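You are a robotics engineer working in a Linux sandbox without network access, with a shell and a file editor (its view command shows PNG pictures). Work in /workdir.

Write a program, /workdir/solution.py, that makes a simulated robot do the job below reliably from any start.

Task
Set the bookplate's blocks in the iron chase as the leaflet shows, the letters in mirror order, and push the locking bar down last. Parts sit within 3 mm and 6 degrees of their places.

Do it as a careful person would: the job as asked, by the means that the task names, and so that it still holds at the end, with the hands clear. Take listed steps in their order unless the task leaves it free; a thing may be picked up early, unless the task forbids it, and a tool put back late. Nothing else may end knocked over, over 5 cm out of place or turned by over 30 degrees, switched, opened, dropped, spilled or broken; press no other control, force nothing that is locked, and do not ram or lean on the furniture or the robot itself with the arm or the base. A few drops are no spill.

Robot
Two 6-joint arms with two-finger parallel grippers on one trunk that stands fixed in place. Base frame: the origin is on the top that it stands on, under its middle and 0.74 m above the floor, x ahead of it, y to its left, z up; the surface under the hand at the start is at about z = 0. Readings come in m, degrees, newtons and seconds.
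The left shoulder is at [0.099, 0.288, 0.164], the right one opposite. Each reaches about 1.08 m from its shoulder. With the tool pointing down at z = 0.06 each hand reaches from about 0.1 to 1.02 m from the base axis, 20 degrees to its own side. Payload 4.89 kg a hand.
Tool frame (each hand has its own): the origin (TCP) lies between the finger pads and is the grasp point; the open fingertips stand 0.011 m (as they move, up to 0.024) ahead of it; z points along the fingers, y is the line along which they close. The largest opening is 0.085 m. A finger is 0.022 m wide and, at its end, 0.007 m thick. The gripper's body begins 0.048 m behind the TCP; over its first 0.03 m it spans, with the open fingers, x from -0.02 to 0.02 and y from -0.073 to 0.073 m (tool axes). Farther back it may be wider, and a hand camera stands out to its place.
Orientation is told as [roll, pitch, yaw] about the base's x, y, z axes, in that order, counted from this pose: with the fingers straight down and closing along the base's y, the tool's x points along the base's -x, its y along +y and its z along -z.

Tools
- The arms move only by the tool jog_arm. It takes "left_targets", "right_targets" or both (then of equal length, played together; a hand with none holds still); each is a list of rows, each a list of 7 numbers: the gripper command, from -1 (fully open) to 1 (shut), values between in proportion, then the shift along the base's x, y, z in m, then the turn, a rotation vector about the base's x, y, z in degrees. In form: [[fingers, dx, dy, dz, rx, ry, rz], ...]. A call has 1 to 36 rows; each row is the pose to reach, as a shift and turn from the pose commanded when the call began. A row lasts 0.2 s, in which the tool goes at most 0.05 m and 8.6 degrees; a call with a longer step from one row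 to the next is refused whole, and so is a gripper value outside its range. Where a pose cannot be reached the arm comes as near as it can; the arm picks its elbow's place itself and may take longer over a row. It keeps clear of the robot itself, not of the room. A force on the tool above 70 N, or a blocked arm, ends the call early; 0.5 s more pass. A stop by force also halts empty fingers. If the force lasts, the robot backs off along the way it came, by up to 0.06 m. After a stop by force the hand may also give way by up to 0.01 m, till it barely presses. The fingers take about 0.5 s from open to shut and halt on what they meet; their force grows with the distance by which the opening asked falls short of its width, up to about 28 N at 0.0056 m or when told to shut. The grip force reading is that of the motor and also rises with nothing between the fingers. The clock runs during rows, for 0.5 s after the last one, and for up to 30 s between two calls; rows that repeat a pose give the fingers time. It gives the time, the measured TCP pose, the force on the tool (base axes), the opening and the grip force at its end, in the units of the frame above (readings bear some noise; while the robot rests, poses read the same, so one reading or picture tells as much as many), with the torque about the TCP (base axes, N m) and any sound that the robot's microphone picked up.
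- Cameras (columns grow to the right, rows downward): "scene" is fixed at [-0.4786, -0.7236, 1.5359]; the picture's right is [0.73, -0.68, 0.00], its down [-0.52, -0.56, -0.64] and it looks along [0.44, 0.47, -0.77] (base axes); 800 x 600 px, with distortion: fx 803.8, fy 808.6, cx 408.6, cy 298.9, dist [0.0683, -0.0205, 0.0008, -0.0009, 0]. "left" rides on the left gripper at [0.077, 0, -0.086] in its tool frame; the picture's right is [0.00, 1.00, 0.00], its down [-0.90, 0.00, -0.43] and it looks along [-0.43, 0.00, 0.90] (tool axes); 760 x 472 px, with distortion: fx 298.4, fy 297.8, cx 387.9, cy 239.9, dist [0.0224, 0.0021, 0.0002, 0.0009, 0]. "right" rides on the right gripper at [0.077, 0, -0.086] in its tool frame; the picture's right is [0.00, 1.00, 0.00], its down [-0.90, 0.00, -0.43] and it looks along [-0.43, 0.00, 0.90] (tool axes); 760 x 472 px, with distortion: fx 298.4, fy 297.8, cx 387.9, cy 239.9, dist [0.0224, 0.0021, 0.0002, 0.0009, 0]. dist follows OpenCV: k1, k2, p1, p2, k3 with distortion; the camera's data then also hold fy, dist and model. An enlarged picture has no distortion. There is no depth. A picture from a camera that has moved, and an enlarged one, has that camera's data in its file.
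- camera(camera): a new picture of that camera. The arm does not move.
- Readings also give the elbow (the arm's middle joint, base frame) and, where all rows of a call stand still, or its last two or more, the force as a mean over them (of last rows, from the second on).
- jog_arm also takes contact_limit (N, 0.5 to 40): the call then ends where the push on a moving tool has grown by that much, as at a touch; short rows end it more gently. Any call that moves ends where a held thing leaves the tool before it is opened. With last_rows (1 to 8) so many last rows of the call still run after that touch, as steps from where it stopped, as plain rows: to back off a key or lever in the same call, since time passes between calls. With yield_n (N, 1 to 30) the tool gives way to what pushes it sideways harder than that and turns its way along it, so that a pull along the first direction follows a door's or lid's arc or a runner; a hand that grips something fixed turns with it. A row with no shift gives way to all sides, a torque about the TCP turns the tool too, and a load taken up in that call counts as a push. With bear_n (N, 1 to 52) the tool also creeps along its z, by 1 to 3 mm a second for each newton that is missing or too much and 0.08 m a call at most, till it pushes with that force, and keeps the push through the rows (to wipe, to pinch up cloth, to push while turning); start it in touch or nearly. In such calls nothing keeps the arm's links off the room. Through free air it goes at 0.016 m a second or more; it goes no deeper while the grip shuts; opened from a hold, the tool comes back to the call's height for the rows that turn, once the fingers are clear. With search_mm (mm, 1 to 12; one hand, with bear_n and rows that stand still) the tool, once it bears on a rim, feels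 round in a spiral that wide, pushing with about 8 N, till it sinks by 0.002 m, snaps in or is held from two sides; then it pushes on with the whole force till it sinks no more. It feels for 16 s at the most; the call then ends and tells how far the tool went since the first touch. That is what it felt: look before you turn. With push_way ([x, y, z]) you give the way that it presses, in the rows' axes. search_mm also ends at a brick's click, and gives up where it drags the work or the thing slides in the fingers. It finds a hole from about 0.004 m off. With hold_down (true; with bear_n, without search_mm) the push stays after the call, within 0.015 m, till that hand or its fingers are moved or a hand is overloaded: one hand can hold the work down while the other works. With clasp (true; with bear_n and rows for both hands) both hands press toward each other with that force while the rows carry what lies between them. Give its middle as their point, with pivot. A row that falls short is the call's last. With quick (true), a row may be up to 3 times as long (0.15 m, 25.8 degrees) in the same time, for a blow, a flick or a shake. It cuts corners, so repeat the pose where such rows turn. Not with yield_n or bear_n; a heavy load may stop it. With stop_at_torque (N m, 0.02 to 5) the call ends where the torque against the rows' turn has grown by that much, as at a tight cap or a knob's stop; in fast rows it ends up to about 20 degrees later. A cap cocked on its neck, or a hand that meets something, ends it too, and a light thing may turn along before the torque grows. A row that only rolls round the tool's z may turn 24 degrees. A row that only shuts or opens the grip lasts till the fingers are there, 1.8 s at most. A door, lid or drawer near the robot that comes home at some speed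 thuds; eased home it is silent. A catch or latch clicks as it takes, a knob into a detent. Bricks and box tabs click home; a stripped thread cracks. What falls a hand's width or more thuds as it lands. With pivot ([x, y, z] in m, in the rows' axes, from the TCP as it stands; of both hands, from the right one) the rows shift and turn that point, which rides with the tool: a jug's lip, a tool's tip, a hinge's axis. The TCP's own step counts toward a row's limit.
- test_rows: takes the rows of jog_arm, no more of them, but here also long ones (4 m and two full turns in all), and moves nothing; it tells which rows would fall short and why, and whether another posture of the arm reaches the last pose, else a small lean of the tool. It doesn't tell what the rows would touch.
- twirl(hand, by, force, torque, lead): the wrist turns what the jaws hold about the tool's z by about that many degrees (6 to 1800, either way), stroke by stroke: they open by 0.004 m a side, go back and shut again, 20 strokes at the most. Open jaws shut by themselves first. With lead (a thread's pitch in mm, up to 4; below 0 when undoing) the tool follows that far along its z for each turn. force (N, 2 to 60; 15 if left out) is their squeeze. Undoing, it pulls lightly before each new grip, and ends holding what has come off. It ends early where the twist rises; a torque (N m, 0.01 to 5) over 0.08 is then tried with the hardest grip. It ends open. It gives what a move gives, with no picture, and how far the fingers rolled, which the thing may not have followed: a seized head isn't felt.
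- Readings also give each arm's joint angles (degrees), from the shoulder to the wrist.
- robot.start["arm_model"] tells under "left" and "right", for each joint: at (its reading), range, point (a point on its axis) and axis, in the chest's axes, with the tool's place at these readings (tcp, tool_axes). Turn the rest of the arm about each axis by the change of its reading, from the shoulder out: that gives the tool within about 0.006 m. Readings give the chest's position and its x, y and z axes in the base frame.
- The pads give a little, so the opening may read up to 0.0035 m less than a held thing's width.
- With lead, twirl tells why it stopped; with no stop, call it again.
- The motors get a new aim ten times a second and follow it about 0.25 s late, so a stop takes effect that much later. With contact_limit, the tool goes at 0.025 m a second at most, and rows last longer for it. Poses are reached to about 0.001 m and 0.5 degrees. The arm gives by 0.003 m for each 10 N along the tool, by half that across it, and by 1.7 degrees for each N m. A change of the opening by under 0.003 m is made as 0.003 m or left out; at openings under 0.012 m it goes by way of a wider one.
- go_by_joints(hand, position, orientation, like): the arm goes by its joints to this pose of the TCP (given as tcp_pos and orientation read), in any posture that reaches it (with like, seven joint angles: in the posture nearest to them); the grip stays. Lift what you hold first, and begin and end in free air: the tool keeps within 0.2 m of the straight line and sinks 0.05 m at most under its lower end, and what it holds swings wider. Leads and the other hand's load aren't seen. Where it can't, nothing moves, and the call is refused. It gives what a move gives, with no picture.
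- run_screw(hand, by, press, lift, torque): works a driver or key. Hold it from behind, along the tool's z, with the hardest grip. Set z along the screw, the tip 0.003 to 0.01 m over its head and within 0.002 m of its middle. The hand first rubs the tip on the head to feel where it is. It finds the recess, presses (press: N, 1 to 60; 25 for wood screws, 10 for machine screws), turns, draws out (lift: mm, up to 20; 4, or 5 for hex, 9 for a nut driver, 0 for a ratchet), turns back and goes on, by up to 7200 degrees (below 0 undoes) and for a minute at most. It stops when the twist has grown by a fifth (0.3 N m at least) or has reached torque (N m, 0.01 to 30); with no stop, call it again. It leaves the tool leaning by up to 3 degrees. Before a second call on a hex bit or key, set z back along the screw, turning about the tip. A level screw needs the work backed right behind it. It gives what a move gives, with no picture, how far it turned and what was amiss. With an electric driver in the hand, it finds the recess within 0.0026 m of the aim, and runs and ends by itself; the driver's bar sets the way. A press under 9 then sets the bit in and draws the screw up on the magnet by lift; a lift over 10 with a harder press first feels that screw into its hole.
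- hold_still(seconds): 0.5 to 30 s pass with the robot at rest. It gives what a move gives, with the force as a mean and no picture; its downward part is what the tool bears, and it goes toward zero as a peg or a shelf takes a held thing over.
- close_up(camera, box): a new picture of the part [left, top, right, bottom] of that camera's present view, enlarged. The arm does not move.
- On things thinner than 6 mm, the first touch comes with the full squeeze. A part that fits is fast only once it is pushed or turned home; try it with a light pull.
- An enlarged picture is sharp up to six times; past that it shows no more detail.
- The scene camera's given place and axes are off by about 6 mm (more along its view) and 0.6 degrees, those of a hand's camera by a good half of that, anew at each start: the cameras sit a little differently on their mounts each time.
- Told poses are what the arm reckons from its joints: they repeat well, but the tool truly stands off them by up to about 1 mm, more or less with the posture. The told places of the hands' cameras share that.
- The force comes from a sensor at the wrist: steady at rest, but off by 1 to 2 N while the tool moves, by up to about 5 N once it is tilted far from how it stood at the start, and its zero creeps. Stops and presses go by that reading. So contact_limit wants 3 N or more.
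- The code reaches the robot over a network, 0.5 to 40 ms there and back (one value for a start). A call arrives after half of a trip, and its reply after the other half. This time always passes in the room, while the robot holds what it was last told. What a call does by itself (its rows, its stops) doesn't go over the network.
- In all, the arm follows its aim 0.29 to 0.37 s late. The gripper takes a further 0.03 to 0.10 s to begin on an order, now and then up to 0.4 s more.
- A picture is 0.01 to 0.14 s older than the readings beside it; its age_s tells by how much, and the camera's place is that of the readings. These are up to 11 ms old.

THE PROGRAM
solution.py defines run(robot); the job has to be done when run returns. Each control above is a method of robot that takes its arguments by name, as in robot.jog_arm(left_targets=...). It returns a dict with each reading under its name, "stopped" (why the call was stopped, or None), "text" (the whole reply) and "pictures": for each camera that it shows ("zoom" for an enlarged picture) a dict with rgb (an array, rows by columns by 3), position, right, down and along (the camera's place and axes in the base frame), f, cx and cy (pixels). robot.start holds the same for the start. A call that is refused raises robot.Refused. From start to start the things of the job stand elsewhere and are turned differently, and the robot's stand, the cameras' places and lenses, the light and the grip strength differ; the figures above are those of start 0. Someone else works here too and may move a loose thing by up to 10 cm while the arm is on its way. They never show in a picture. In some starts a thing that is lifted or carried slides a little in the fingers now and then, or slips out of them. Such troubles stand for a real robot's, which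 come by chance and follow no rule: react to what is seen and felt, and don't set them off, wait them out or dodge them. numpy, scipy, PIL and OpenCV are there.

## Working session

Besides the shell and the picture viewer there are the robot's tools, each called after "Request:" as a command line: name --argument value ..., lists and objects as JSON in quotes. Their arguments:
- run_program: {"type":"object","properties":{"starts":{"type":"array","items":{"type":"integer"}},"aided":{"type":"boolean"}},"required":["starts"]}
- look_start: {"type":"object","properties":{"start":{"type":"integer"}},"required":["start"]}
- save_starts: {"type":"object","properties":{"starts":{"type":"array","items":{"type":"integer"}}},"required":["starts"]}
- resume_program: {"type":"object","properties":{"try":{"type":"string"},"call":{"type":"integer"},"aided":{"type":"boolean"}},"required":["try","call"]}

Start 0 reads:
time: 0.0
left_tcp_pos: [0.5374, 0.4208, 0.31]
left_orientation: [0.0, -0.1, 0.0]
left_wrist_force: [0.0, 0.0, 0.1]
left_torque: [0.0, 0.0, 0.0]
left_finger_gap: 0.0852
left_grip_force: 0.1
left_joint angles: [-16.4, -4.4, 0.0, 99.6, 95.3, 89.9, -16.4]
left_elbow: [0.031, 0.4041, 0.588]
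right_tcp_pos: [0.5488, -0.1159, 0.3186]
right_orientation: [0.0, 0.0, 0.0]
right_wrist_force: [0.0, 0.0, 0.1]
right_torque: [0.0, 0.0, 0.0]
right_finger_gap: 0.0852
right_grip_force: 0.0
right_joint angles: [18.4, 9.3, 0.0, 84.1, 93.3, 90.0, 18.4]
right_elbow: [0.1229, -0.3919, 0.583]
chest position: [-0.0, 0.0, 0.164]
chest axes: [[1.0, 0.0, 0.0], [0.0, 1.0, 0.0], [0.0, 0.0, 1.0]]
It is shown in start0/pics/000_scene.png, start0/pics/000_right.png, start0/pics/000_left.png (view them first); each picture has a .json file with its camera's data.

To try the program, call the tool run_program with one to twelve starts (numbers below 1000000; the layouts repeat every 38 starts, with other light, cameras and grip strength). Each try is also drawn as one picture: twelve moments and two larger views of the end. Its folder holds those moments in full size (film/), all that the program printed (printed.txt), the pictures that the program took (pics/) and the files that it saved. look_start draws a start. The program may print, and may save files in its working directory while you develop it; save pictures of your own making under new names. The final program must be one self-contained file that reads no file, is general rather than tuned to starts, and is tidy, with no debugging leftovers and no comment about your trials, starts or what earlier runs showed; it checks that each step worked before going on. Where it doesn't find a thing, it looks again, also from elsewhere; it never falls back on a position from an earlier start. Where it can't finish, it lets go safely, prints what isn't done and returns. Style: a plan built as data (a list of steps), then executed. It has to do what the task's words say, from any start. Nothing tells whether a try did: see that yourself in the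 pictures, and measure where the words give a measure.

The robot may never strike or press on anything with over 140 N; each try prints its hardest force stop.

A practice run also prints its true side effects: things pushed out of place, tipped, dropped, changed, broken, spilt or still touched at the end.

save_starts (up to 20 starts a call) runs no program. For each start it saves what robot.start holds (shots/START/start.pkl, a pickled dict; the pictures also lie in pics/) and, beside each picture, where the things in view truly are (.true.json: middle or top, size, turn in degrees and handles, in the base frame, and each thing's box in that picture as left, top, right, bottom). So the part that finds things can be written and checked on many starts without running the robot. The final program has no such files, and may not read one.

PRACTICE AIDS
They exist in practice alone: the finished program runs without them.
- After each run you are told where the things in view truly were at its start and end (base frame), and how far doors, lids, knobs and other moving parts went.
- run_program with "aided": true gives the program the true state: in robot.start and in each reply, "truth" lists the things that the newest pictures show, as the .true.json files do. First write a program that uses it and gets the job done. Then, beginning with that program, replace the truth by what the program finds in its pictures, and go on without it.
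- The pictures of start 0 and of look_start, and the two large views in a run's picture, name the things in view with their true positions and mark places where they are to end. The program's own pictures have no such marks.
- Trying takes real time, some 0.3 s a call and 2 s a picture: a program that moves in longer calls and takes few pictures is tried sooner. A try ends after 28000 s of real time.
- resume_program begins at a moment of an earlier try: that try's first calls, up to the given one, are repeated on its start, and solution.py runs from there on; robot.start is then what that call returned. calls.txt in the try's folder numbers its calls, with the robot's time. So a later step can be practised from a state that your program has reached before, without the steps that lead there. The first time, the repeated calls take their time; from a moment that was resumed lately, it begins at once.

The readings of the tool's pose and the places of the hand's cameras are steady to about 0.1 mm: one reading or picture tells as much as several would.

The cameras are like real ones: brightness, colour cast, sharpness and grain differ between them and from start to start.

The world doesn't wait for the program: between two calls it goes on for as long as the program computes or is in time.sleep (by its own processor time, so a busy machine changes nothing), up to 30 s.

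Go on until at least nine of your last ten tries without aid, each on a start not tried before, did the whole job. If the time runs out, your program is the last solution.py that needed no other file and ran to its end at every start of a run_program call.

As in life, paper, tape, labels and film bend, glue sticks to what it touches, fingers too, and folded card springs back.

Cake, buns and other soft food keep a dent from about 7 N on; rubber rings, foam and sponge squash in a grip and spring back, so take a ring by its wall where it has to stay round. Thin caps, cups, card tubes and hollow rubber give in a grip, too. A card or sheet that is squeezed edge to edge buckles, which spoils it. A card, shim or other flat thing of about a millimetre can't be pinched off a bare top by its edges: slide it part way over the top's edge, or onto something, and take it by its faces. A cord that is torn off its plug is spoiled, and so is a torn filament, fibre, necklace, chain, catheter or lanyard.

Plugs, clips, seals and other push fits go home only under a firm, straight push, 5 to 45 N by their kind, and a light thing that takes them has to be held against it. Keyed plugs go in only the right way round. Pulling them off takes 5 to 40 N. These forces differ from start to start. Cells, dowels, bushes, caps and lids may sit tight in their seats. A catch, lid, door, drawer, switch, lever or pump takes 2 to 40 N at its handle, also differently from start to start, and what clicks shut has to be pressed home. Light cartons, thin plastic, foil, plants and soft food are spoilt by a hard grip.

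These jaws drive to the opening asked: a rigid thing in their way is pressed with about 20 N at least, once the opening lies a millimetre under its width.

```bash
cd /workdir; ls -laR . | head -50; cat start0/pics/*.json
```

```text
.:
total 16
drwxr-xr-x  4 agent agent 4096 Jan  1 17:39 .
drwxr-xr-x 22 root  root  4096 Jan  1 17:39 ..
drwxr-xr-x  2 agent agent 4096 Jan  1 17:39 pics
drwxr-xr-x  3 agent agent 4096 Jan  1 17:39 start0

./pics:
total 8
drwxr-xr-x 2 agent agent 4096 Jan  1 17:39 .
drwxr-xr-x 4 agent agent 4096 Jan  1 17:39 ..

./start0:
total 12
drwxr-xr-x 3 agent agent 4096 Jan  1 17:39 .
drwxr-xr-x 4 agent agent 4096 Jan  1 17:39 ..
drwxr-xr-x 2 agent agent 4096 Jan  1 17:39 pics

./start0/pics:
total 1716
drwxr-xr-x 2 agent agent   4096 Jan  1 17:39 .
drwxr-xr-x 3 agent agent   4096 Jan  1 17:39 ..
-rw-r--r-- 1 agent agent    270 Jan  1  1970 000_left.json
-rw-r--r-- 1 agent agent 447391 Jan  1  1970 000_left.png
-rw-r--r-- 1 agent agent    273 Jan  1  1970 000_right.json
-rw-r--r-- 1 agent agent 456817 Jan  1  1970 000_right.png
-rw-r--r-- 1 agent agent    277 Jan  1  1970 000_scene.json
-rw-r--r-- 1 agent agent 826372 Jan  1  1970 000_scene.png
{"position": [0.461, 0.4208, 0.3964], "right": [0.0002, 1.0, -0.003], "down": [0.9022, 0.001, 0.4312], "along": [0.4312, -0.0028, -0.9022], "f": 298.4, "cx": 387.9, "cy": 239.9, "fy": 297.8, "dist": [0.0224, 0.0021, 0.0002, 0.0009, 0], "model": "radial", "age_s": 0.016}{"position": [0.4718, -0.1161, 0.405], "right": [0.0008, 1.0, -0.0022], "down": [0.9032, 0.0002, 0.4292], "along": [0.4292, -0.0023, -0.9032], "f": 298.4, "cx": 387.9, "cy": 239.9, "fy": 297.8, "dist": [0.0224, 0.0021, 0.0002, 0.0009, 0], "model": "radial", "age_s": 0.049}{"position": [-0.4786, -0.7236, 1.5359], "right": [0.7299, -0.6835, 0.0],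 "down": [-0.5235, -0.559, -0.643], "along": [0.4395, 0.4693, -0.7659], "f": 803.8, "cx": 408.6, "cy": 298.9, "fy": 808.6, "dist": [0.0683, -0.0205, 0.0008, -0.0009, 0], "model": "radial", "age_s": 0.107}
```

View /workdir/start0/pics/000_scene.png

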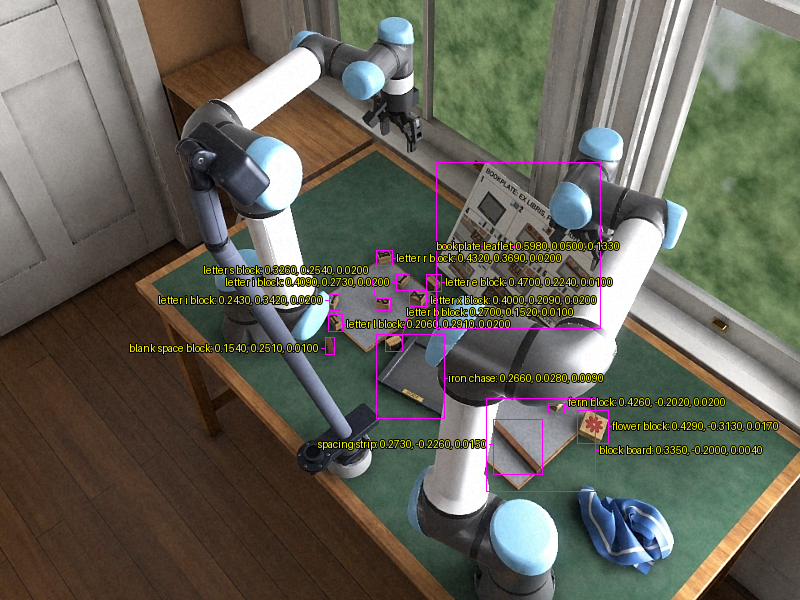

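View /workdir/start0/pics/000_right.png

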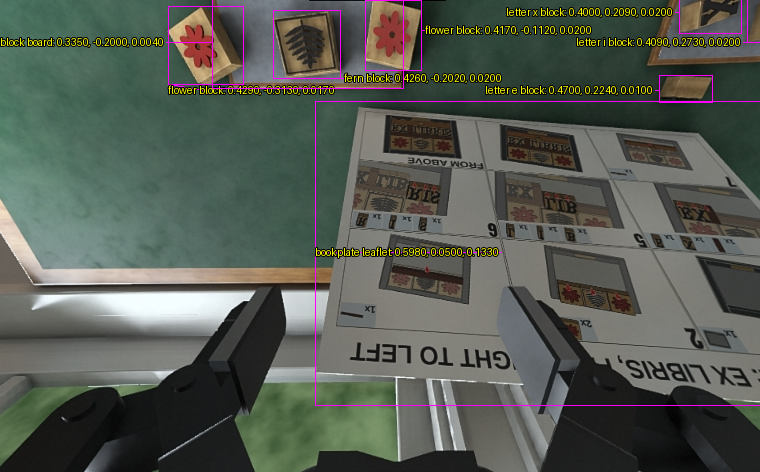

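View /workdir/start0/pics/000_left.png

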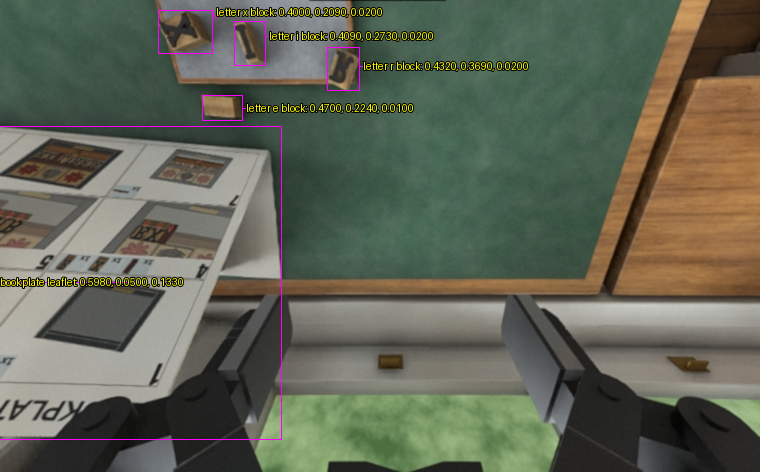

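Request:
save_starts --starts '[0,1,2,3,4,5,6,7,8,9,10,11,12,13,14,15,16,17,18,19]'

```text
shots/0: start.pkl, pics/000_scene.true.json, pics/000_right.true.json, pics/000_left.true.json
shots/1: start.pkl, pics/000_scene.true.json, pics/000_right.true.json, pics/000_left.true.json
shots/2: start.pkl, pics/000_scene.true.json, pics/000_right.true.json, pics/000_left.true.json
shots/3: start.pkl, pics/000_scene.true.json, pics/000_right.true.json, pics/000_left.true.json
shots/4: start.pkl, pics/000_scene.true.json, pics/000_right.true.json, pics/000_left.true.json
shots/5: start.pkl, pics/000_scene.true.json, pics/000_right.true.json, pics/000_left.true.json
shots/6: start.pkl, pics/000_scene.true.json, pics/000_right.true.json, pics/000_left.true.json
shots/7: start.pkl, pics/000_scene.true.json, pics/000_right.true.json, pics/000_left.true.json
shots/8: start.pkl, pics/000_scene.true.json, pics/000_right.true.json, pics/000_left.true.json
shots/9: start.pkl, pics/000_scene.true.json, pics/000_right.true.json, pics/000_left.true.json
shots/10: start.pkl, pics/000_scene.true.json, pics/000_right.true.json, pics/000_left.true.json
shots/11: start.pkl, pics/000_scene.true.json, pics/000_right.true.json, pics/000_left.true.json
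shots/12: start.pkl, pics/000_scene.true.json, pics/000_right.true.json, pics/000_left.true.json
shots/13: start.pkl, pics/000_scene.true.json, pics/000_right.true.json, pics/000_left.true.json
shots/14: start.pkl, pics/000_scene.true.json, pics/000_right.true.json, pics/000_left.true.json
shots/15: start.pkl, pics/000_scene.true.json, pics/000_right.true.json, pics/000_left.true.json
shots/16: start.pkl, pics/000_scene.true.json, pics/000_right.true.json, pics/000_left.true.json
shots/17: start.pkl, pics/000_scene.true.json, pics/000_right.true.json, pics/000_left.true.json
shots/18: start.pkl, pics/000_scene.true.json, pics/000_right.true.json, pics/000_left.true.json
shots/19: start.pkl, pics/000_scene.true.json, pics/000_right.true.json, pics/000_left.true.json
```

Request:
look_start --start 1

```text
time: 0.0
left_tcp_pos: [0.6249, 0.2711, 0.2476]
left_orientation: [0.0, -0.1, 0.0]
left_wrist_force: [0.2, -0.1, -0.2]
left_torque: [0.01, 0.03, 0.0]
left_finger_gap: 0.0853
left_grip_force: 0.0
left_joint angles: [1.5, 11.8, 0.0, 91.6, 103.4, 90.0, 1.5]
left_elbow: [0.147, 0.4111, 0.58]
right_tcp_pos: [0.5734, -0.2395, 0.2665]
right_orientation: [0.0, 0.0, 0.0]
right_wrist_force: [-0.2, 0.1, -0.1]
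right_torque: [-0.01, -0.03, -0.01]
right_finger_gap: 0.0853
right_grip_force: 0.0
right_joint angles: [5.1, 5.9, 0.0, 95.6, 101.5, 90.0, 5.1]
right_elbow: [0.1031, -0.4091, 0.587]
chest position: [0.0002, -0.0001, 0.1641]
chest axes: [[1.0, 0.0, 0.0], [0.0, 1.0, 0.0], [0.0, 0.0, 1.0]]
pictures: runs/002_start1/pics/000_scene.png, runs/002_start1/pics/000_right.png, runs/002_start1/pics/000_left.png
```

```bash
cd /workdir; cat shots/0/pics/000_scene.true.json; echo; python3 -c "
import pickle
s=pickle.load(open('shots/0/start.pkl','rb'))
for k,v in s.items():
    if k=='pictures':
        for c,p in v.items(): print(c,{a:(b if a!='rgb' else b.shape) for a,b in p.items()})
    else: print(k,':',v)
"; nproc; free -g; python3 -V; pip list 2>/dev/null
```

```text
{"time_s": 0.0, "things": [{"name": "iron chase", "centre": [0.266, 0.028, 0.009], "size": [0.19, 0.153, 0.017], "yaw": -76.0, "tilt": 0, "foot_top_z": [0.0, 0.017], "box": [376, 334, 444, 418]}, {"name": "letter e block", "centre": [0.47, 0.224, 0.01], "size": [0.019, 0.034, 0.023], "yaw": -4.0, "tilt": 90, "foot_top_z": [0.0, 0.019], "box": [426, 274, 441, 291]}, {"name": "letter x block", "centre": [0.4, 0.209, 0.02], "size": [0.024, 0.034, 0.023], "yaw": 18.0, "tilt": 0, "foot_top_z": [0.008, 0.031], "box": [409, 290, 426, 306]}, {"name": "blank space block", "centre": [0.154, 0.251, 0.01], "size": [0.014, 0.034, 0.02], "yaw": -26.0, "tilt": 0, "foot_top_z": [0.0, 0.02], "box": [325, 337, 334, 354]}, {"name": "letter l block", "centre": [0.206, 0.291, 0.02], "size": [0.018, 0.034, 0.023], "yaw": 170.0, "tilt": 0, "foot_top_z": [0.008, 0.031], "box": [328, 314, 342, 331]}, {"name": "letter i block", "centre": [0.409, 0.273, 0.02], "size": [0.012, 0.034, 0.023], "yaw": -78.0, "tilt": 0, "foot_top_z": [0.008, 0.031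], "box": [396, 274, 409, 290]}, {"name": "letter b block", "centre": [0.27, 0.152, 0.01], "size": [0.02, 0.034, 0.023], "yaw": -81.0, "tilt": 90, "foot_top_z": [0.0, 0.021], "box": [385, 335, 402, 351]}, {"name": "letter r block", "centre": [0.432, 0.369, 0.02], "size": [0.022, 0.034, 0.023], "yaw": -114.0, "tilt": 0, "foot_top_z": [0.008, 0.031], "box": [376, 250, 392, 265]}, {"name": "letter i block", "centre": [0.243, 0.342, 0.02], "size": [0.012, 0.034, 0.023], "yaw": 121.0, "tilt": 0, "foot_top_z": [0.008, 0.031], "box": [329, 294, 339, 310]}, {"name": "letter s block", "centre": [0.326, 0.254, 0.02], "size": [0.016, 0.034, 0.023], "yaw": 35.0, "tilt": 0, "foot_top_z": [0.008, 0.031], "box": [375, 298, 390, 310]}, {"name": "fern block", "centre": [0.426, -0.202, 0.02], "size": [0.058, 0.052, 0.023], "yaw": -84.0, "tilt": 0, "foot_top_z": [0.008, 0.031], "box": [548, 403, 564, 413]}, {"name": "flower block", "centre": [0.417, -0.112, 0.02], "size": [0.049, 0.052, 0.023], "yaw": 79.0, "tilt": 0, "foot_top_z": [0.008, 0.031]}, {"name": "flower block", "centre": [0.429, -0.313, 0.017], "size": [0.049, 0.052, 0.023], "yaw": -67.0, "tilt": 11, "foot_top_z": [0.0, 0.035], "box": [577, 410, 608, 443]}, {"name": "spacing strip", "centre": [0.273, -0.226, 0.015], "size": [0.157, 0.014, 0.014], "yaw": 83.0, "tilt": 0, "foot_top_z": [0.008, 0.022], "box": [493, 419, 542, 474]}, {"name": "bookplate leaflet", "centre": [0.598, 0.05, 0.133], "size": [0.42, 0.193, 0.265], "yaw": -95.0, "tilt": 0, "foot_top_z": [0.0, 0.265], "box": [436, 162, 600, 328]}, {"name": "block board", "centre": [0.335, -0.2, 0.004], "size": [0.2, 0.26, 0.008], "yaw": -90.0, "tilt": 0, "foot_top_z": [0.0, 0.008], "box": [486, 398, 595, 491]}]}
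stopped : None
text : time: 0.0
left_tcp_pos: [0.5374, 0.4208, 0.31]
left_orientation: [0.0, -0.1, 0.0]
left_wrist_force: [0.0, 0.0, 0.1]
left_torque: [0.0, 0.0, 0.0]
left_finger_gap: 0.0852
left_grip_force: 0.1
left_joint angles: [-16.4, -4.4, 0.0, 99.6, 95.3, 89.9, -16.4]
left_elbow: [0.031, 0.4041, 0.588]
right_tcp_pos: [0.5488, -0.1159, 0.3186]
right_orientation: [0.0, 0.0, 0.0]
right_wrist_force: [0.0, 0.0, 0.1]
right_torque: [0.0, 0.0, 0.0]
right_finger_gap: 0.0852
right_grip_force: 0.0
right_joint angles: [18.4, 9.3, 0.0, 84.1, 93.3, 90.0, 18.4]
right_elbow: [0.1229, -0.3919, 0.583]
chest position: [-0.0, 0.0, 0.164]
chest axes: [[1.0, 0.0, 0.0], [0.0, 1.0, 0.0], [0.0, 0.0, 1.0]]
time : 0.0
left_tcp_pos : [0.5374, 0.4208, 0.31]
left_orientation : [0.0, -0.1, 0.0]
left_wrist_force : [0.0, 0.0, 0.1]
left_torque : [0.0, 0.0, 0.0]
left_finger_gap : 0.0852
left_grip_force : 0.1
left_joint angles : [-16.4, -4.4, 0.0, 99.6, 95.3, 89.9, -16.4]
left_elbow : [0.031, 0.4041, 0.588]
right_tcp_pos : [0.5488, -0.1159, 0.3186]
right_orientation : [0.0, 0.0, 0.0]
right_wrist_force : [0.0, 0.0, 0.1]
right_torque : [0.0, 0.0, 0.0]
right_finger_gap : 0.0852
right_grip_force : 0.0
right_joint angles : [18.4, 9.3, 0.0, 84.1, 93.3, 90.0, 18.4]
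right_elbow : [0.1229, -0.3919, 0.583]
chest position : [-0.0, 0.0, 0.164]
chest axes : [[1.0, 0.0, 0.0], [0.0, 1.0, 0.0], [0.0, 0.0, 1.0]]
scene {'position': array([-0.4786, -0.7236,  1.5359]), 'right': array([ 0.7299, -0.6835,  0.    ]), 'down': array([-0.5235, -0.559 , -0.643 ]), 'along': array([ 0.4395,  0.4693, -0.7659]), 'f': 803.8, 'cx': 408.6, 'cy': 298.9, 'fy': 808.6, 'dist': array([ 0.0683, -0.0205,  0.0008, -0.0009,  0.    ]), 'model': 'radial', 'age_s': 0.107, 'rgb': (600, 800, 3)}
right {'position': array([ 0.4718, -0.1161,  0.405 ]), 'right': array([ 8.0e-04,  1.0e+00, -2.2e-03]), 'down': array([9.032e-01, 2.000e-04, 4.292e-01]), 'along': array([ 0.4292, -0.0023, -0.9032]), 'f': 298.4, 'cx': 387.9, 'cy': 239.9, 'fy': 297.8, 'dist': array([0.0224, 0.0021, 0.0002, 0.0009, 0.    ]), 'model': 'radial', 'age_s': 0.049, 'rgb': (472, 760, 3)}
left {'position': array([0.461 , 0.4208, 0.3964]), 'right': array([ 2.e-04,  1.e+00, -3.e-03]), 'down': array([0.9022, 0.001 , 0.4312]), 'along': array([ 0.4312, -0.0028, -0.9022]), 'f': 298.4, 'cx': 387.9, 'cy': 239.9, 'fy': 297.8, 'dist': array([0.0224, 0.0021, 0.0002, 0.0009, 0.    ]), 'model': 'radial', 'age_s': 0.016, 'rgb': (472, 760, 3)}
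arm_model : {'left': {'at': [-16.44, -4.36, 0.01, 99.61, 95.32, 89.94, -16.41], 'range': [[-170.0, 170.0], [-95.0, 112.0], [0.0, 0.0], [2.0, 164.0], [-66.0, 273.0], [-170.0, 170.0], [-175.0, 175.0]], 'point': [[0.06, 0.42, 0.0], [0.0991, 0.2876, 0.0], [0.0991, 0.2876, 0.0], [0.031, 0.4041, 0.4238], [0.4054, 0.5146, 0.388], [0.4413, 0.3928, 0.388], [0.5374, 0.421, 0.2881]], 'axis': [[0.0, 0.0, -1.0], [-0.283, 0.9591, 0.0], [0.0, 0.0, 0.0], [-0.283, 0.9591, 0.0], [0.283, -0.9591, 0.0], [0.9591, 0.283, 0.0013], [-0.0016, 0.0007, 1.0]], 'slides': [False, False, False, False, False, False, False], 'tcp': [0.5376, 0.4209, 0.1461], 'tool_axes': [[-1.0, -0.0005, -0.0016], [-0.0005, 1.0, -0.0007], [0.0016, -0.0007, -1.0]]}, 'right': {'at': [18.4, 9.26, 0.0, 84.09, 93.32, 89.98, 18.42], 'range': [[-170.0, 170.0], [-95.0, 112.0], [0.0, 0.0], [2.0, 164.0], [-66.0, 273.0], [-170.0, 170.0], [-175.0, 175.0]], 'point': [[0.06, -0.42, 0.0], [0.0164, -0.2891, 0.0], [0.0164, -0.2891, 0.0], [0.1227, -0.3918, 0.4195], [0.494, -0.2682, 0.3966], [0.4539, -0.1477, 0.3966], [0.5488, -0.1161, 0.2966]], 'axis': [[0.0, 0.0, 1.0], [-0.3156, 0.9489, 0.0], [0.0, 0.0, 0.0], [-0.3156, 0.9489, 0.0], [0.3156, -0.9489, 0.0], [-0.9489, -0.3156, 0.0004], [-0.0005, 0.0003, -1.0]], 'slides': [False, False, False, False, False, False, False], 'tcp': [0.5487, -0.1161, 0.1545], 'tool_axes': [[-1.0, 0.0004, 0.0005], [0.0004, 1.0, 0.0003], [-0.0005, 0.0003, -1.0]]}}
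2
               total        used        free      shared  buff/cache   available
Mem:               3           0           3           0           0           3
Swap:              0           0           0
Python 3.13.15
```

View /workdir/runs/002_start1/pics/000_scene.png

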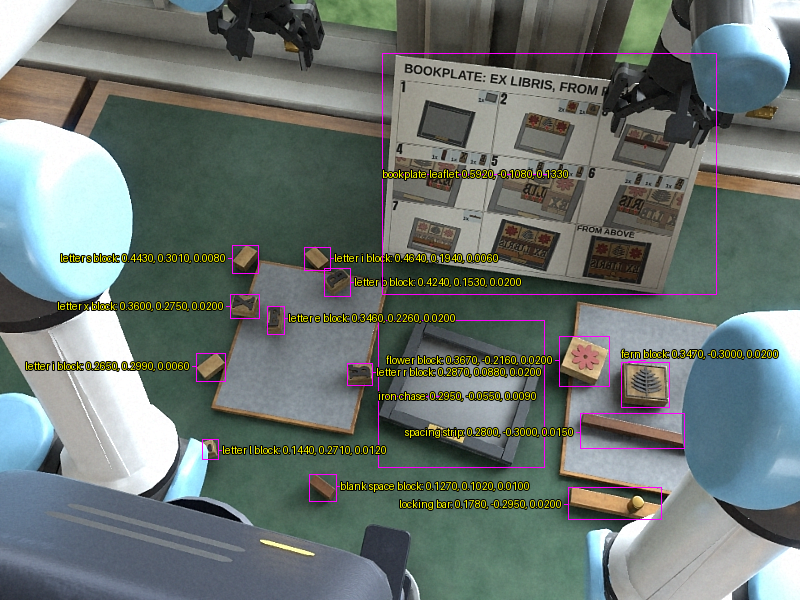

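Request:
save_starts --starts '[20,21,22,23,24,25,26,27,28,29,30,31,32,33,34,35,36,37]'

```text
shots/20: start.pkl, pics/000_scene.true.json, pics/000_right.true.json, pics/000_left.true.json
shots/21: start.pkl, pics/000_scene.true.json, pics/000_right.true.json, pics/000_left.true.json
shots/22: start.pkl, pics/000_scene.true.json, pics/000_right.true.json, pics/000_left.true.json
shots/23: start.pkl, pics/000_scene.true.json, pics/000_right.true.json, pics/000_left.true.json
shots/24: start.pkl, pics/000_scene.true.json, pics/000_right.true.json, pics/000_left.true.json
shots/25: start.pkl, pics/000_scene.true.json, pics/000_right.true.json, pics/000_left.true.json
shots/26: start.pkl, pics/000_scene.true.json, pics/000_right.true.json, pics/000_left.true.json
shots/27: start.pkl, pics/000_scene.true.json, pics/000_right.true.json, pics/000_left.true.json
shots/28: start.pkl, pics/000_scene.true.json, pics/000_right.true.json, pics/000_left.true.json
shots/29: start.pkl, pics/000_scene.true.json, pics/000_right.true.json, pics/000_left.true.json
shots/30: start.pkl, pics/000_scene.true.json, pics/000_right.true.json, pics/000_left.true.json
shots/31: start.pkl, pics/000_scene.true.json, pics/000_right.true.json, pics/000_left.true.json
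shots/32: start.pkl, pics/000_scene.true.json, pics/000_right.true.json, pics/000_left.true.json
shots/33: start.pkl, pics/000_scene.true.json, pics/000_right.true.json, pics/000_left.true.json
shots/34: start.pkl, pics/000_scene.true.json, pics/000_right.true.json, pics/000_left.true.json
shots/35: start.pkl, pics/000_scene.true.json, pics/000_right.true.json, pics/000_left.true.json
start 36: the simulator could not run this start; take another
shots/37: start.pkl, pics/000_scene.true.json, pics/000_right.true.json, pics/000_left.true.json
```

```bash
cd /workdir; cat > survey.py <<'E'
import json,glob,sys
for s in range(int(sys.argv[1]),int(sys.argv[2])):
    seen={}
    for c in ['scene','left','right']:
        for t in json.load(open(f'shots/{s}/pics/000_{c}.true.json'))['things']:
            seen[(t['name'],tuple(t['centre']))]=t
    cam=json.load(open(f'shots/{s}/pics/000_scene.json'))
    print('== start',s,cam['position'],cam['f'])
    for k,t in sorted(seen.items()):
        print('  ',t['name'],t['centre'],t['size'],t['yaw'],t['tilt'],t['foot_top_z'],{a:b for a,b in t.items() if a not in('name','centre','size','yaw','tilt','foot_top_z','box')} or '')
E
python3 survey.py 0 6
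```

```text
== start 0 [-0.4786, -0.7236, 1.5359] 803.8
   blank space block [0.154, 0.251, 0.01] [0.014, 0.034, 0.02] -26.0 0 [0.0, 0.02] 
   block board [0.335, -0.2, 0.004] [0.2, 0.26, 0.008] -90.0 0 [0.0, 0.008] 
   bookplate leaflet [0.598, 0.05, 0.133] [0.42, 0.193, 0.265] -95.0 0 [0.0, 0.265] 
   fern block [0.426, -0.202, 0.02] [0.058, 0.052, 0.023] -84.0 0 [0.008, 0.031] 
   flower block [0.417, -0.112, 0.02] [0.049, 0.052, 0.023] 79.0 0 [0.008, 0.031] 
   flower block [0.429, -0.313, 0.017] [0.049, 0.052, 0.023] -67.0 11 [0.0, 0.035] 
   iron chase [0.266, 0.028, 0.009] [0.19, 0.153, 0.017] -76.0 0 [0.0, 0.017] 
   letter b block [0.27, 0.152, 0.01] [0.02, 0.034, 0.023] -81.0 90 [0.0, 0.021] 
   letter e block [0.47, 0.224, 0.01] [0.019, 0.034, 0.023] -4.0 90 [0.0, 0.019] 
   letter i block [0.243, 0.342, 0.02] [0.012, 0.034, 0.023] 121.0 0 [0.008, 0.031] 
   letter i block [0.409, 0.273, 0.02] [0.012, 0.034, 0.023] -78.0 0 [0.008, 0.031] 
   letter l block [0.206, 0.291, 0.02] [0.018, 0.034, 0.023] 170.0 0 [0.008, 0.031] 
   letter r block [0.432, 0.369, 0.02] [0.022, 0.034, 0.023] -114.0 0 [0.008, 0.031] 
   letter s block [0.326, 0.254, 0.02] [0.016, 0.034, 0.023] 35.0 0 [0.008, 0.031] 
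   letter x block [0.4, 0.209, 0.02] [0.024, 0.034, 0.023] 18.0 0 [0.008, 0.031] 
   spacing strip [0.273, -0.226, 0.015] [0.157, 0.014, 0.014] 83.0 0 [0.008, 0.022] 
== start 1 [-0.1208, -0.0616, 1.0581] 796.9
   blank space block [0.127, 0.102, 0.01] [0.014, 0.034, 0.02] 155.0 0 [0.0, 0.02] 
   bookplate leaflet [0.592, -0.108, 0.133] [0.42, 0.193, 0.265] -88.0 0 [0.0, 0.265] 
   fern block [0.347, -0.3, 0.02] [0.058, 0.052, 0.023] -85.0 0 [0.008, 0.031] 
   flower block [0.367, -0.216, 0.02] [0.049, 0.052, 0.023] 166.0 0 [0.008, 0.031] 
   flower block [0.393, -0.411, 0.018] [0.049, 0.052, 0.023] -133.0 10 [0.0, 0.036] 
   iron chase [0.295, -0.055, 0.009] [0.19, 0.153, 0.017] -99.0 0 [0.0, 0.017] 
   letter b block [0.424, 0.153, 0.02] [0.02, 0.034, 0.023] -130.0 0 [0.008, 0.031] 
   letter e block [0.346, 0.226, 0.02] [0.019, 0.034, 0.023] 101.0 0 [0.008, 0.031] 
   letter i block [0.265, 0.299, 0.006] [0.012, 0.034, 0.023] -171.0 90 [0.0, 0.012] 
   letter i block [0.464, 0.194, 0.006] [0.012, 0.034, 0.023] 16.0 90 [0.0, 0.012] 
   letter l block [0.144, 0.271, 0.012] [0.018, 0.034, 0.023] -153.0 0 [0.0, 0.023] 
   letter r block [0.287, 0.088, 0.02] [0.022, 0.034, 0.023] -165.0 0 [0.008, 0.031] 
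   letter s block [0.443, 0.301, 0.008] [0.016, 0.034, 0.023] -117.0 90 [0.0, 0.016] 
   letter x block [0.36, 0.275, 0.02] [0.024, 0.034, 0.023] -179.0 0 [0.008, 0.031] 
   locking bar [0.178, -0.295, 0.02] [0.157, 0.02, 0.04] 90.0 0 [0.0, 0.04] 
   spacing strip [0.28, -0.3, 0.015] [0.157, 0.014, 0.014] -92.0 0 [0.008, 0.022] 
== start 2 [0.0444, 0.0615, 1.1048] 518.0
   blank space block [0.159, 0.156, 0.01] [0.014, 0.034, 0.02] -170.0 0 [0.0, 0.02] 
   bookplate leaflet [0.613, -0.059, 0.133] [0.42, 0.193, 0.265] -93.0 0 [0.0, 0.265] 
   fern block [0.351, -0.395, 0.02] [0.058, 0.052, 0.023] 45.0 0 [0.008, 0.031] 
   flower block [0.3, -0.21, 0.02] [0.049, 0.052, 0.023] 120.0 0 [0.008, 0.031] 
   flower block [0.385, -0.194, 0.018] [0.049, 0.052, 0.023] 4.0 15 [0.0, 0.037] 
   iron chase [0.333, -0.045, 0.009] [0.19, 0.153, 0.017] -174.0 0 [0.0, 0.017] 
   letter b block [0.308, 0.054, 0.01] [0.02, 0.034, 0.023] 95.0 90 [0.0, 0.021] 
   letter e block [0.441, 0.141, 0.02] [0.019, 0.034, 0.023] 51.0 0 [0.008, 0.031] 
   letter i block [0.179, 0.255, 0.006] [0.012, 0.034, 0.023] -175.0 90 [0.0, 0.012] 
   letter i block [0.297, 0.228, 0.02] [0.012, 0.034, 0.023] 24.0 0 [0.008, 0.031] 
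   letter l block [0.178, 0.225, 0.012] [0.018, 0.034, 0.023] -107.0 0 [0.0, 0.023] 
   letter r block [0.344, 0.248, 0.02] [0.022, 0.034, 0.023] -98.0 0 [0.008, 0.031] 
   letter s block [0.38, 0.093, 0.02] [0.016, 0.034, 0.023] -97.0 0 [0.008, 0.031] 
   letter x block [0.468, 0.263, 0.012] [0.024, 0.034, 0.023] -134.0 90 [0.0, 0.024] 
   locking bar [0.181, -0.314, 0.025] [0.157, 0.02, 0.04] -35.0 5 [0.0, 0.051] 
   spacing strip [0.367, -0.285, 0.015] [0.157, 0.014, 0.014] 17.0 0 [0.008, 0.022] 
== start 3 [0.066, 0.0189, 1.0474] 803.8
   blank space block [0.26, 0.273, 0.018] [0.014, 0.034, 0.02] 72.0 0 [0.008, 0.028] 
   bookplate leaflet [0.6, 0.087, 0.133] [0.42, 0.193, 0.265] -87.0 0 [0.0, 0.265] 
   fern block [0.213, -0.092, 0.019] [0.058, 0.052, 0.023] -105.0 14 [0.0, 0.039] 
   flower block [0.339, -0.109, 0.02] [0.049, 0.052, 0.023] 149.0 0 [0.008, 0.031] 
   flower block [0.438, -0.275, 0.02] [0.049, 0.052, 0.023] 79.0 0 [0.008, 0.031] 
   iron chase [0.359, 0.052, 0.009] [0.19, 0.153, 0.017] -8.0 0 [0.0, 0.017] 
   letter b block [0.422, 0.249, 0.02] [0.02, 0.034, 0.023] -176.0 0 [0.008, 0.031] 
   letter e block [0.343, 0.19, 0.02] [0.019, 0.034, 0.023] -166.0 0 [0.008, 0.031] 
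   letter i block [0.288, 0.183, 0.02] [0.012, 0.034, 0.023] -108.0 0 [0.008, 0.031] 
   letter l block [0.2, 0.399, 0.012] [0.018, 0.034, 0.023] -29.0 0 [0.0, 0.023] 
   letter r block [0.256, 0.36, 0.02] [0.022, 0.034, 0.023] -68.0 0 [0.008, 0.031] 
   letter s block [0.396, 0.193, 0.02] [0.016, 0.034, 0.023] 57.0 0 [0.008, 0.031] 
   letter x block [0.455, 0.348, 0.017] [0.024, 0.034, 0.023] 153.0 20 [0.0, 0.034] 
   locking bar [0.156, -0.237, 0.01] [0.157, 0.02, 0.04] -98.0 90 [0.0, 0.02] 
   spacing strip [0.273, -0.196, 0.015] [0.157, 0.014, 0.014] -94.0 0 [0.008, 0.022] 
   type board [0.325, 0.28, 0.004] [0.2, 0.24, 0.008] -90.0 0 [0.0, 0.008] 
== start 4 [0.0052, 0.0266, 1.0838] 634.0
   blank space block [0.136, 0.242, 0.01] [0.014, 0.034, 0.02] -153.0 0 [0.0, 0.02] 
   bookplate leaflet [0.615, 0.01, 0.133] [0.42, 0.193, 0.265] -88.0 0 [0.0, 0.265] 
   fern block [0.357, -0.278, 0.02] [0.058, 0.052, 0.023] -91.0 0 [0.008, 0.031] 
   flower block [0.372, -0.13, 0.02] [0.049, 0.052, 0.023] -47.0 0 [0.008, 0.031] 
   flower block [0.478, -0.295, 0.018] [0.049, 0.052, 0.023] -166.0 14 [0.0, 0.036] 
   iron chase [0.272, 0.041, 0.009] [0.19, 0.153, 0.017] 18.0 0 [0.0, 0.017] 
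   letter b block [0.452, 0.27, 0.018] [0.02, 0.034, 0.023] 44.0 23 [0.0, 0.036] 
   letter e block [0.382, 0.207, 0.02] [0.019, 0.034, 0.023] -174.0 0 [0.008, 0.031] 
   letter i block [0.475, 0.19, 0.006] [0.012, 0.034, 0.023] -156.0 90 [0.0, 0.012] 
   letter l block [0.221, 0.344, 0.02] [0.018, 0.034, 0.023] -47.0 0 [0.008, 0.031] 
   letter r block [0.292, 0.351, 0.02] [0.022, 0.034, 0.023] 24.0 0 [0.008, 0.031] 
   letter s block [0.425, 0.335, 0.02] [0.016, 0.034, 0.023] -103.0 0 [0.008, 0.031] 
   letter x block [0.375, 0.374, 0.02] [0.024, 0.034, 0.023] -176.0 0 [0.008, 0.031] 
   locking bar [0.182, -0.29, 0.026] [0.157, 0.02, 0.04] -178.0 4 [0.0, 0.052] 
   spacing strip [0.279, -0.217, 0.015] [0.157, 0.014, 0.014] -87.0 0 [0.008, 0.022] 
   type board [0.325, 0.28, 0.004] [0.2, 0.24, 0.008] -90.0 0 [0.0, 0.008] 
== start 5 [0.0215, 0.7856, 0.7415] 677.4
   blank space block [0.209, 0.249, 0.018] [0.014, 0.034, 0.02] 162.0 0 [0.008, 0.028] 
   bookplate leaflet [0.597, 0.095, 0.133] [0.42, 0.193, 0.265] -89.0 0 [0.0, 0.265] 
   fern block [0.333, -0.198, 0.02] [0.058, 0.052, 0.023] -70.0 0 [0.008, 0.031] 
   flower block [0.352, -0.293, 0.02] [0.049, 0.052, 0.023] 123.0 0 [0.008, 0.031] 
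   flower block [0.422, -0.149, 0.02] [0.049, 0.052, 0.023] 130.0 0 [0.008, 0.031] 
   iron chase [0.319, 0.048, 0.009] [0.19, 0.153, 0.017] 6.0 0 [0.0, 0.017] 
   letter b block [0.456, 0.349, 0.017] [0.02, 0.034, 0.023] 95.0 19 [0.0, 0.033] 
   letter e block [0.338, 0.299, 0.02] [0.019, 0.034, 0.023] 96.0 0 [0.008, 0.031] 
   letter i block [0.252, 0.336, 0.02] [0.012, 0.034, 0.023] -124.0 0 [0.008, 0.031] 
   letter i block [0.382, 0.247, 0.02] [0.012, 0.034, 0.023] -62.0 0 [0.008, 0.031] 
   letter l block [0.221, 0.401, 0.015] [0.018, 0.034, 0.023] 163.0 11 [0.0, 0.03] 
   letter r block [0.325, 0.342, 0.02] [0.022, 0.034, 0.023] -99.0 0 [0.008, 0.031] 
   letter s block [0.325, 0.218, 0.02] [0.016, 0.034, 0.023] -95.0 0 [0.008, 0.031] 
   letter x block [0.423, 0.296, 0.02] [0.024, 0.034, 0.023] 114.0 0 [0.008, 0.031] 
   locking bar [0.157, -0.28, 0.025] [0.157, 0.02, 0.04] -20.0 4 [0.0, 0.049] 
   spacing strip [0.269, -0.215, 0.015] [0.157, 0.014, 0.014] -77.0 0 [0.008, 0.022] 
```

```bash
cd /workdir; cat > survey2.py <<'E'
import json,glob,sys,os,collections
import numpy as np
allt=collections.defaultdict(list)
for s in range(38):
    if not os.path.exists(f'shots/{s}/pics/000_scene.json'): continue
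    seen={}
    for c in ['scene','left','right']:
        for t in json.load(open(f'shots/{s}/pics/000_{c}.true.json'))['things']:
            seen[(t['name'],tuple(t['centre']))]=t
    cam=json.load(open(f'shots/{s}/pics/000_scene.json'))
    ch=[t for t in seen.values() if t['name']=='iron chase']
    print(s,cam['position'],cam['f'],'chase',[(c['centre'],c['yaw'],c['tilt']) for c in ch], 'tilts',[(t['name'].replace('letter ','').replace(' block',''),t['tilt']) for t in seen.values() if t['tilt']>0])
    for t in seen.values(): allt[t['name']].append(t)
for n,l in allt.items():
    c=np.array([t['centre'] for t in l]); print(n,len(l),c.min(0),c.max(0),set(tuple(t['size']) for t in l), sorted(t['tilt'] for t in l if t['tilt']))
print([t['yaw'] for t in allt['bookplate leaflet']])
print([(t['centre'],t['yaw']) for t in allt['type board']])
print([(t['centre'],t['yaw']) for t in allt['block board']])
E
python3 survey2.py
```

```text
0 [-0.4786, -0.7236, 1.5359] 803.8 chase [([0.266, 0.028, 0.009], -76.0, 0)] tilts [('e', 90), ('b', 90), ('flower', 11)]
1 [-0.1208, -0.0616, 1.0581] 796.9 chase [([0.295, -0.055, 0.009], -99.0, 0)] tilts [('i', 90), ('i', 90), ('s', 90), ('flower', 10)]
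2 [0.0444, 0.0615, 1.1048] 518.0 chase [([0.333, -0.045, 0.009], -174.0, 0)] tilts [('x', 90), ('b', 90), ('i', 90), ('flower', 15), ('locking bar', 5)]
3 [0.066, 0.0189, 1.0474] 803.8 chase [([0.359, 0.052, 0.009], -8.0, 0)] tilts [('x', 20), ('fern', 14), ('locking bar', 90)]
4 [0.0052, 0.0266, 1.0838] 634.0 chase [([0.272, 0.041, 0.009], 18.0, 0)] tilts [('i', 90), ('b', 23), ('flower', 14), ('locking bar', 4)]
5 [0.0215, 0.7856, 0.7415] 677.4 chase [([0.319, 0.048, 0.009], 6.0, 0)] tilts [('l', 11), ('b', 19), ('locking bar', 4)]
6 [0.0883, -0.8545, 0.3642] 803.8 chase [([0.287, 0.023, 0.009], -99.0, 0)] tilts [('l', 21), ('b', 90), ('r', 21), ('flower', 12), ('locking bar', 4)]
7 [-0.4069, -1.1958, 1.1337] 803.8 chase [([0.363, 0.035, 0.009], 23.0, 0)] tilts [('e', 90), ('x', 90), ('s', 22)]
8 [0.0439, 0.0313, 1.0551] 749.6 chase [([0.346, 0.026, 0.009], -81.0, 0)] tilts [('e', 19), ('b', 19), ('s', 90)]
9 [-0.0781, 0.0955, 1.012] 506.9 chase [([0.343, -0.066, 0.009], -167.0, 0)] tilts [('b', 90), ('locking bar', 3)]
10 [-0.2772, -1.2628, 1.1358] 803.8 chase [([0.266, 0.038, 0.009], -87.0, 0)] tilts [('i', 20), ('s', 22), ('locking bar', 5)]
11 [0.0876, 0.264, 0.9888] 588.7 chase [([0.371, 0.049, 0.009], 100.0, 0)] tilts [('l', 18), ('i', 90)]
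12 [-0.0288, 0.0326, 1.0367] 495.3 chase [([0.326, -0.07, 0.009], -172.0, 0)] tilts [('r', 18), ('flower', 14)]
13 [-0.0537, 0.7695, 1.162] 803.8 chase [([0.289, 0.036, 0.009], 170.0, 0)] tilts [('flower', 11)]
14 [-0.362, 1.3986, 1.0651] 803.8 chase [([0.346, 0.024, 0.009], -12.0, 0)] tilts [('l', 21), ('i', 24), ('fern', 13), ('locking bar', 4)]
15 [-0.0947, 0.0181, 1.1217] 574.7 chase [([0.21, 0.003, 0.009], 174.0, 0)] tilts [('e', 90), ('b', 90), ('locking bar', 4)]
16 [-0.0273, -0.0015, 1.1635] 558.7 chase [([0.365, 0.027, 0.009], -174.0, 0)] tilts [('x', 90), ('flower', 12)]
17 [0.0593, 0.0784, 1.0714] 528.7 chase [([0.283, 0.049, 0.009], -10.0, 0)] tilts [('e', 19), ('b', 19), ('flower', 13), ('locking bar', 4)]
18 [0.0349, -0.0183, 1.1263] 658.9 chase [([0.256, 0.006, 0.009], 175.0, 0)] tilts [('e', 90), ('b', 90), ('r', 18)]
19 [-0.0611, 0.7125, 0.6923] 667.5 chase [([0.342, 0.042, 0.009], 125.0, 0)] tilts [('e', 90)]
20 [0.0609, 0.9788, 0.4231] 604.5 chase [([0.3, 0.022, 0.009], -98.0, 0)] tilts [('e', 17), ('l', 90), ('r', 90), ('i', 23), ('fern', 10), ('flower', 13), ('locking bar', 90)]
21 [-0.071, 0.0145, 1.0371] 654.0 chase [([0.325, 0.057, 0.009], -87.0, 0)] tilts [('i', 23), ('locking bar', 4)]
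22 [-0.0196, -0.1003, 1.0794] 556.5 chase [([0.269, 0.056, 0.009], -91.0, 0)] tilts [('i', 20), ('r', 22), ('s', 20)]
23 [-0.0655, 0.0261, 0.9828] 579.0 chase [([0.254, -0.04, 0.009], 173.0, 0)] tilts [('i', 90), ('locking bar', 4)]
24 [0.0071, 0.036, 1.0578] 776.8 chase [([0.377, 0.029, 0.009], 104.0, 0)] tilts [('i', 90), ('i', 18), ('s', 90), ('flower', 12)]
25 [-0.1103, 0.0841, 1.1106] 558.9 chase [([0.199, -0.016, 0.009], 119.0, 0)] tilts [('e', 90), ('flower', 17), ('locking bar', 4)]
26 [-0.0359, -0.0252, 1.1152] 568.3 chase [([0.307, 0.105, 0.009], -82.0, 0)] tilts [('r', 90)]
27 [0.0529, -0.7019, 0.6189] 696.1 chase [([0.322, 0.042, 0.009], -94.0, 0)] tilts [('e', 90), ('x', 20), ('i', 90), ('locking bar', 3)]
28 [-0.054, 0.0416, 1.0965] 512.8 chase [([0.309, 0.005, 0.009], -159.0, 0)] tilts [('i', 90), ('locking bar', 4)]
29 [-0.1039, -0.0028, 1.0688] 803.8 chase [([0.328, 0.041, 0.009], 24.0, 0)] tilts [('e', 24), ('flower', 15), ('locking bar', 7)]
30 [-0.0192, 0.0304, 1.0928] 539.9 chase [([0.297, -0.061, 0.009], -90.0, 0)] tilts [('flower', 12)]
31 [0.0504, -0.0451, 1.1267] 621.9 chase [([0.328, 0.025, 0.009], -167.0, 0)] tilts [('e', 90), ('x', 18), ('r', 90), ('locking bar', 7)]
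32 [0.1341, 0.8506, 0.7407] 639.8 chase [([0.305, 0.063, 0.009], 167.0, 0)] tilts [('x', 90), ('r', 25), ('locking bar', 4)]
33 [0.053, -0.0543, 1.1478] 606.7 chase [([0.279, -0.028, 0.009], -82.0, 0)] tilts [('e', 90), ('i', 90), ('b', 17), ('s', 25), ('locking bar', 4)]
34 [0.0115, 0.066, 1.057] 619.4 chase [([0.328, 0.052, 0.009], -82.0, 0)] tilts [('l', 90), ('r', 21), ('flower', 13), ('flower', 13)]
35 [-0.0161, 0.9529, 0.6859] 597.1 chase [([0.289, 0.063, 0.009], 166.0, 0)] tilts [('s', 21)]
37 [0.0072, -0.8346, 0.3961] 803.8 chase [([0.375, 0.019, 0.009], 89.0, 0)] tilts [('l', 19), ('b', 90), ('fern', 13), ('locking bar', 5)]
iron chase 37 [ 0.199 -0.07   0.009] [0.377 0.105 0.009] {(0.19, 0.153, 0.017)} []
letter e block 37 [0.229 0.111 0.01 ] [0.47  0.403 0.02 ] {(0.019, 0.034, 0.023)} [17, 19, 19, 24, 90, 90, 90, 90, 90, 90, 90, 90, 90]
letter x block 37 [0.21  0.09  0.012] [0.475 0.408 0.02 ] {(0.024, 0.034, 0.023)} [18, 20, 20, 90, 90, 90, 90]
blank space block 34 [0.099 0.102 0.01 ] [0.26  0.289 0.018] {(0.014, 0.034, 0.02)} []
letter l block 24 [0.097 0.225 0.009] [0.243 0.425 0.02 ] {(0.018, 0.034, 0.023)} [11, 18, 19, 21, 21, 90, 90]
letter i block 65 [0.076 0.082 0.006] [0.475 0.393 0.02 ] {(0.012, 0.034, 0.023)} [18, 20, 20, 23, 23, 24, 90, 90, 90, 90, 90, 90, 90, 90, 90, 90]
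letter b block 37 [0.224 0.054 0.01 ] [0.474 0.406 0.02 ] {(0.02, 0.034, 0.023)} [17, 19, 19, 19, 23, 90, 90, 90, 90, 90, 90, 90]
letter r block 37 [0.25  0.088 0.011] [0.474 0.41  0.02 ] {(0.022, 0.034, 0.023)} [18, 18, 21, 21, 22, 25, 90, 90, 90]
letter s block 37 [0.215 0.075 0.008] [0.455 0.404 0.02 ] {(0.016, 0.034, 0.023)} [20, 21, 22, 22, 25, 90, 90, 90]
fern block 37 [ 0.213 -0.395  0.018] [ 0.478 -0.058  0.02 ] {(0.058, 0.052, 0.023)} [10, 13, 13, 14]
flower block 74 [ 0.283 -0.411  0.017] [ 0.478 -0.109  0.02 ] {(0.049, 0.052, 0.023)} [10, 11, 11, 12, 12, 12, 12, 13, 13, 13, 13, 14, 14, 15, 15, 17]
spacing strip 37 [ 0.219 -0.309  0.015] [ 0.367 -0.136  0.015] {(0.157, 0.014, 0.014)} []
bookplate leaflet 37 [ 0.554 -0.113  0.133] [0.623 0.106 0.133] {(0.42, 0.193, 0.265)} []
block board 15 [ 0.275 -0.257  0.004] [ 0.335 -0.183  0.004] {(0.2, 0.26, 0.008)} []
locking bar 33 [ 0.09  -0.388  0.01 ] [ 0.25  -0.193  0.028] {(0.157, 0.02, 0.04)} [3, 3, 4, 4, 4, 4, 4, 4, 4, 4, 4, 4, 4, 4, 5, 5, 5, 7, 7, 90, 90]
type board 11 [0.322 0.182 0.004] [0.338 0.282 0.004] {(0.2, 0.24, 0.008)} []
[-95.0, -88.0, -93.0, -87.0, -88.0, -89.0, -91.0, -90.0, -83.0, -87.0, -91.0, -88.0, -89.0, -92.0, -92.0, -91.0, -93.0, -90.0, -92.0, -86.0, -91.0, -83.0, -89.0, -96.0, -91.0, -93.0, -91.0, -89.0, -88.0, -93.0, -90.0, -92.0, -94.0, -94.0, -91.0, -89.0, -92.0]
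[([0.325, 0.28, 0.004], -90.0), ([0.325, 0.28, 0.004], -90.0), ([0.325, 0.28, 0.004], -90.0), ([0.333, 0.182, 0.004], -88.0), ([0.325, 0.28, 0.004], -90.0), ([0.325, 0.28, 0.004], -90.0), ([0.325, 0.28, 0.004], -90.0), ([0.322, 0.28, 0.004], -90.0), ([0.338, 0.273, 0.004], -90.0), ([0.325, 0.28, 0.004], -90.0), ([0.326, 0.282, 0.004], -93.0)]
[([0.335, -0.2, 0.004], -90.0), ([0.335, -0.2, 0.004], -90.0), ([0.329, -0.183, 0.004], -88.0), ([0.275, -0.244, 0.004], -92.0), ([0.335, -0.2, 0.004], -90.0), ([0.334, -0.198, 0.004], -86.0), ([0.335, -0.2, 0.004], -90.0), ([0.335, -0.201, 0.004], -92.0), ([0.329, -0.206, 0.004], -88.0), ([0.335, -0.2, 0.004], -90.0), ([0.287, -0.257, 0.004], -87.0), ([0.285, -0.241, 0.004], -91.0), ([0.335, -0.25, 0.004], -90.0), ([0.335, -0.2, 0.004], -90.0), ([0.335, -0.2, 0.004], -90.0)]
```

```bash
cd /workdir; cat > solution.py <<'E'
import numpy as np, time
from PIL import Image
def run(robot):
    print([m for m in dir(robot) if not m.startswith('_')])
    r=robot.jog_arm(left_targets=[[-1,0,0,0.04,0,0,0],[-1,0,0,0.08,0,0,0]],right_targets=[[-1,0,-0.03,0.03,0,0,0],[-1,0,-0.06,0.06,0,0,0]])
    print(r['text']); print(r.keys(), r['pictures'].keys())
    r=robot.jog_arm(right_targets=[[-1,0,-0.04*i,0.0,0,0,0] for i in range(1,6)])
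    for box in ([380,50,720,300],[385,75,550,199],[540,90,710,217],[385,170,550,294],[540,175,710,302],[370,310,560,470]):
        r=robot.close_up(camera='scene',box=box)
        p=r['pictures']['zoom']; print(r['text']); print({a:(b if a!='rgb' else b.shape) for a,b in p.items()})
E
```

```text
(no output)
```

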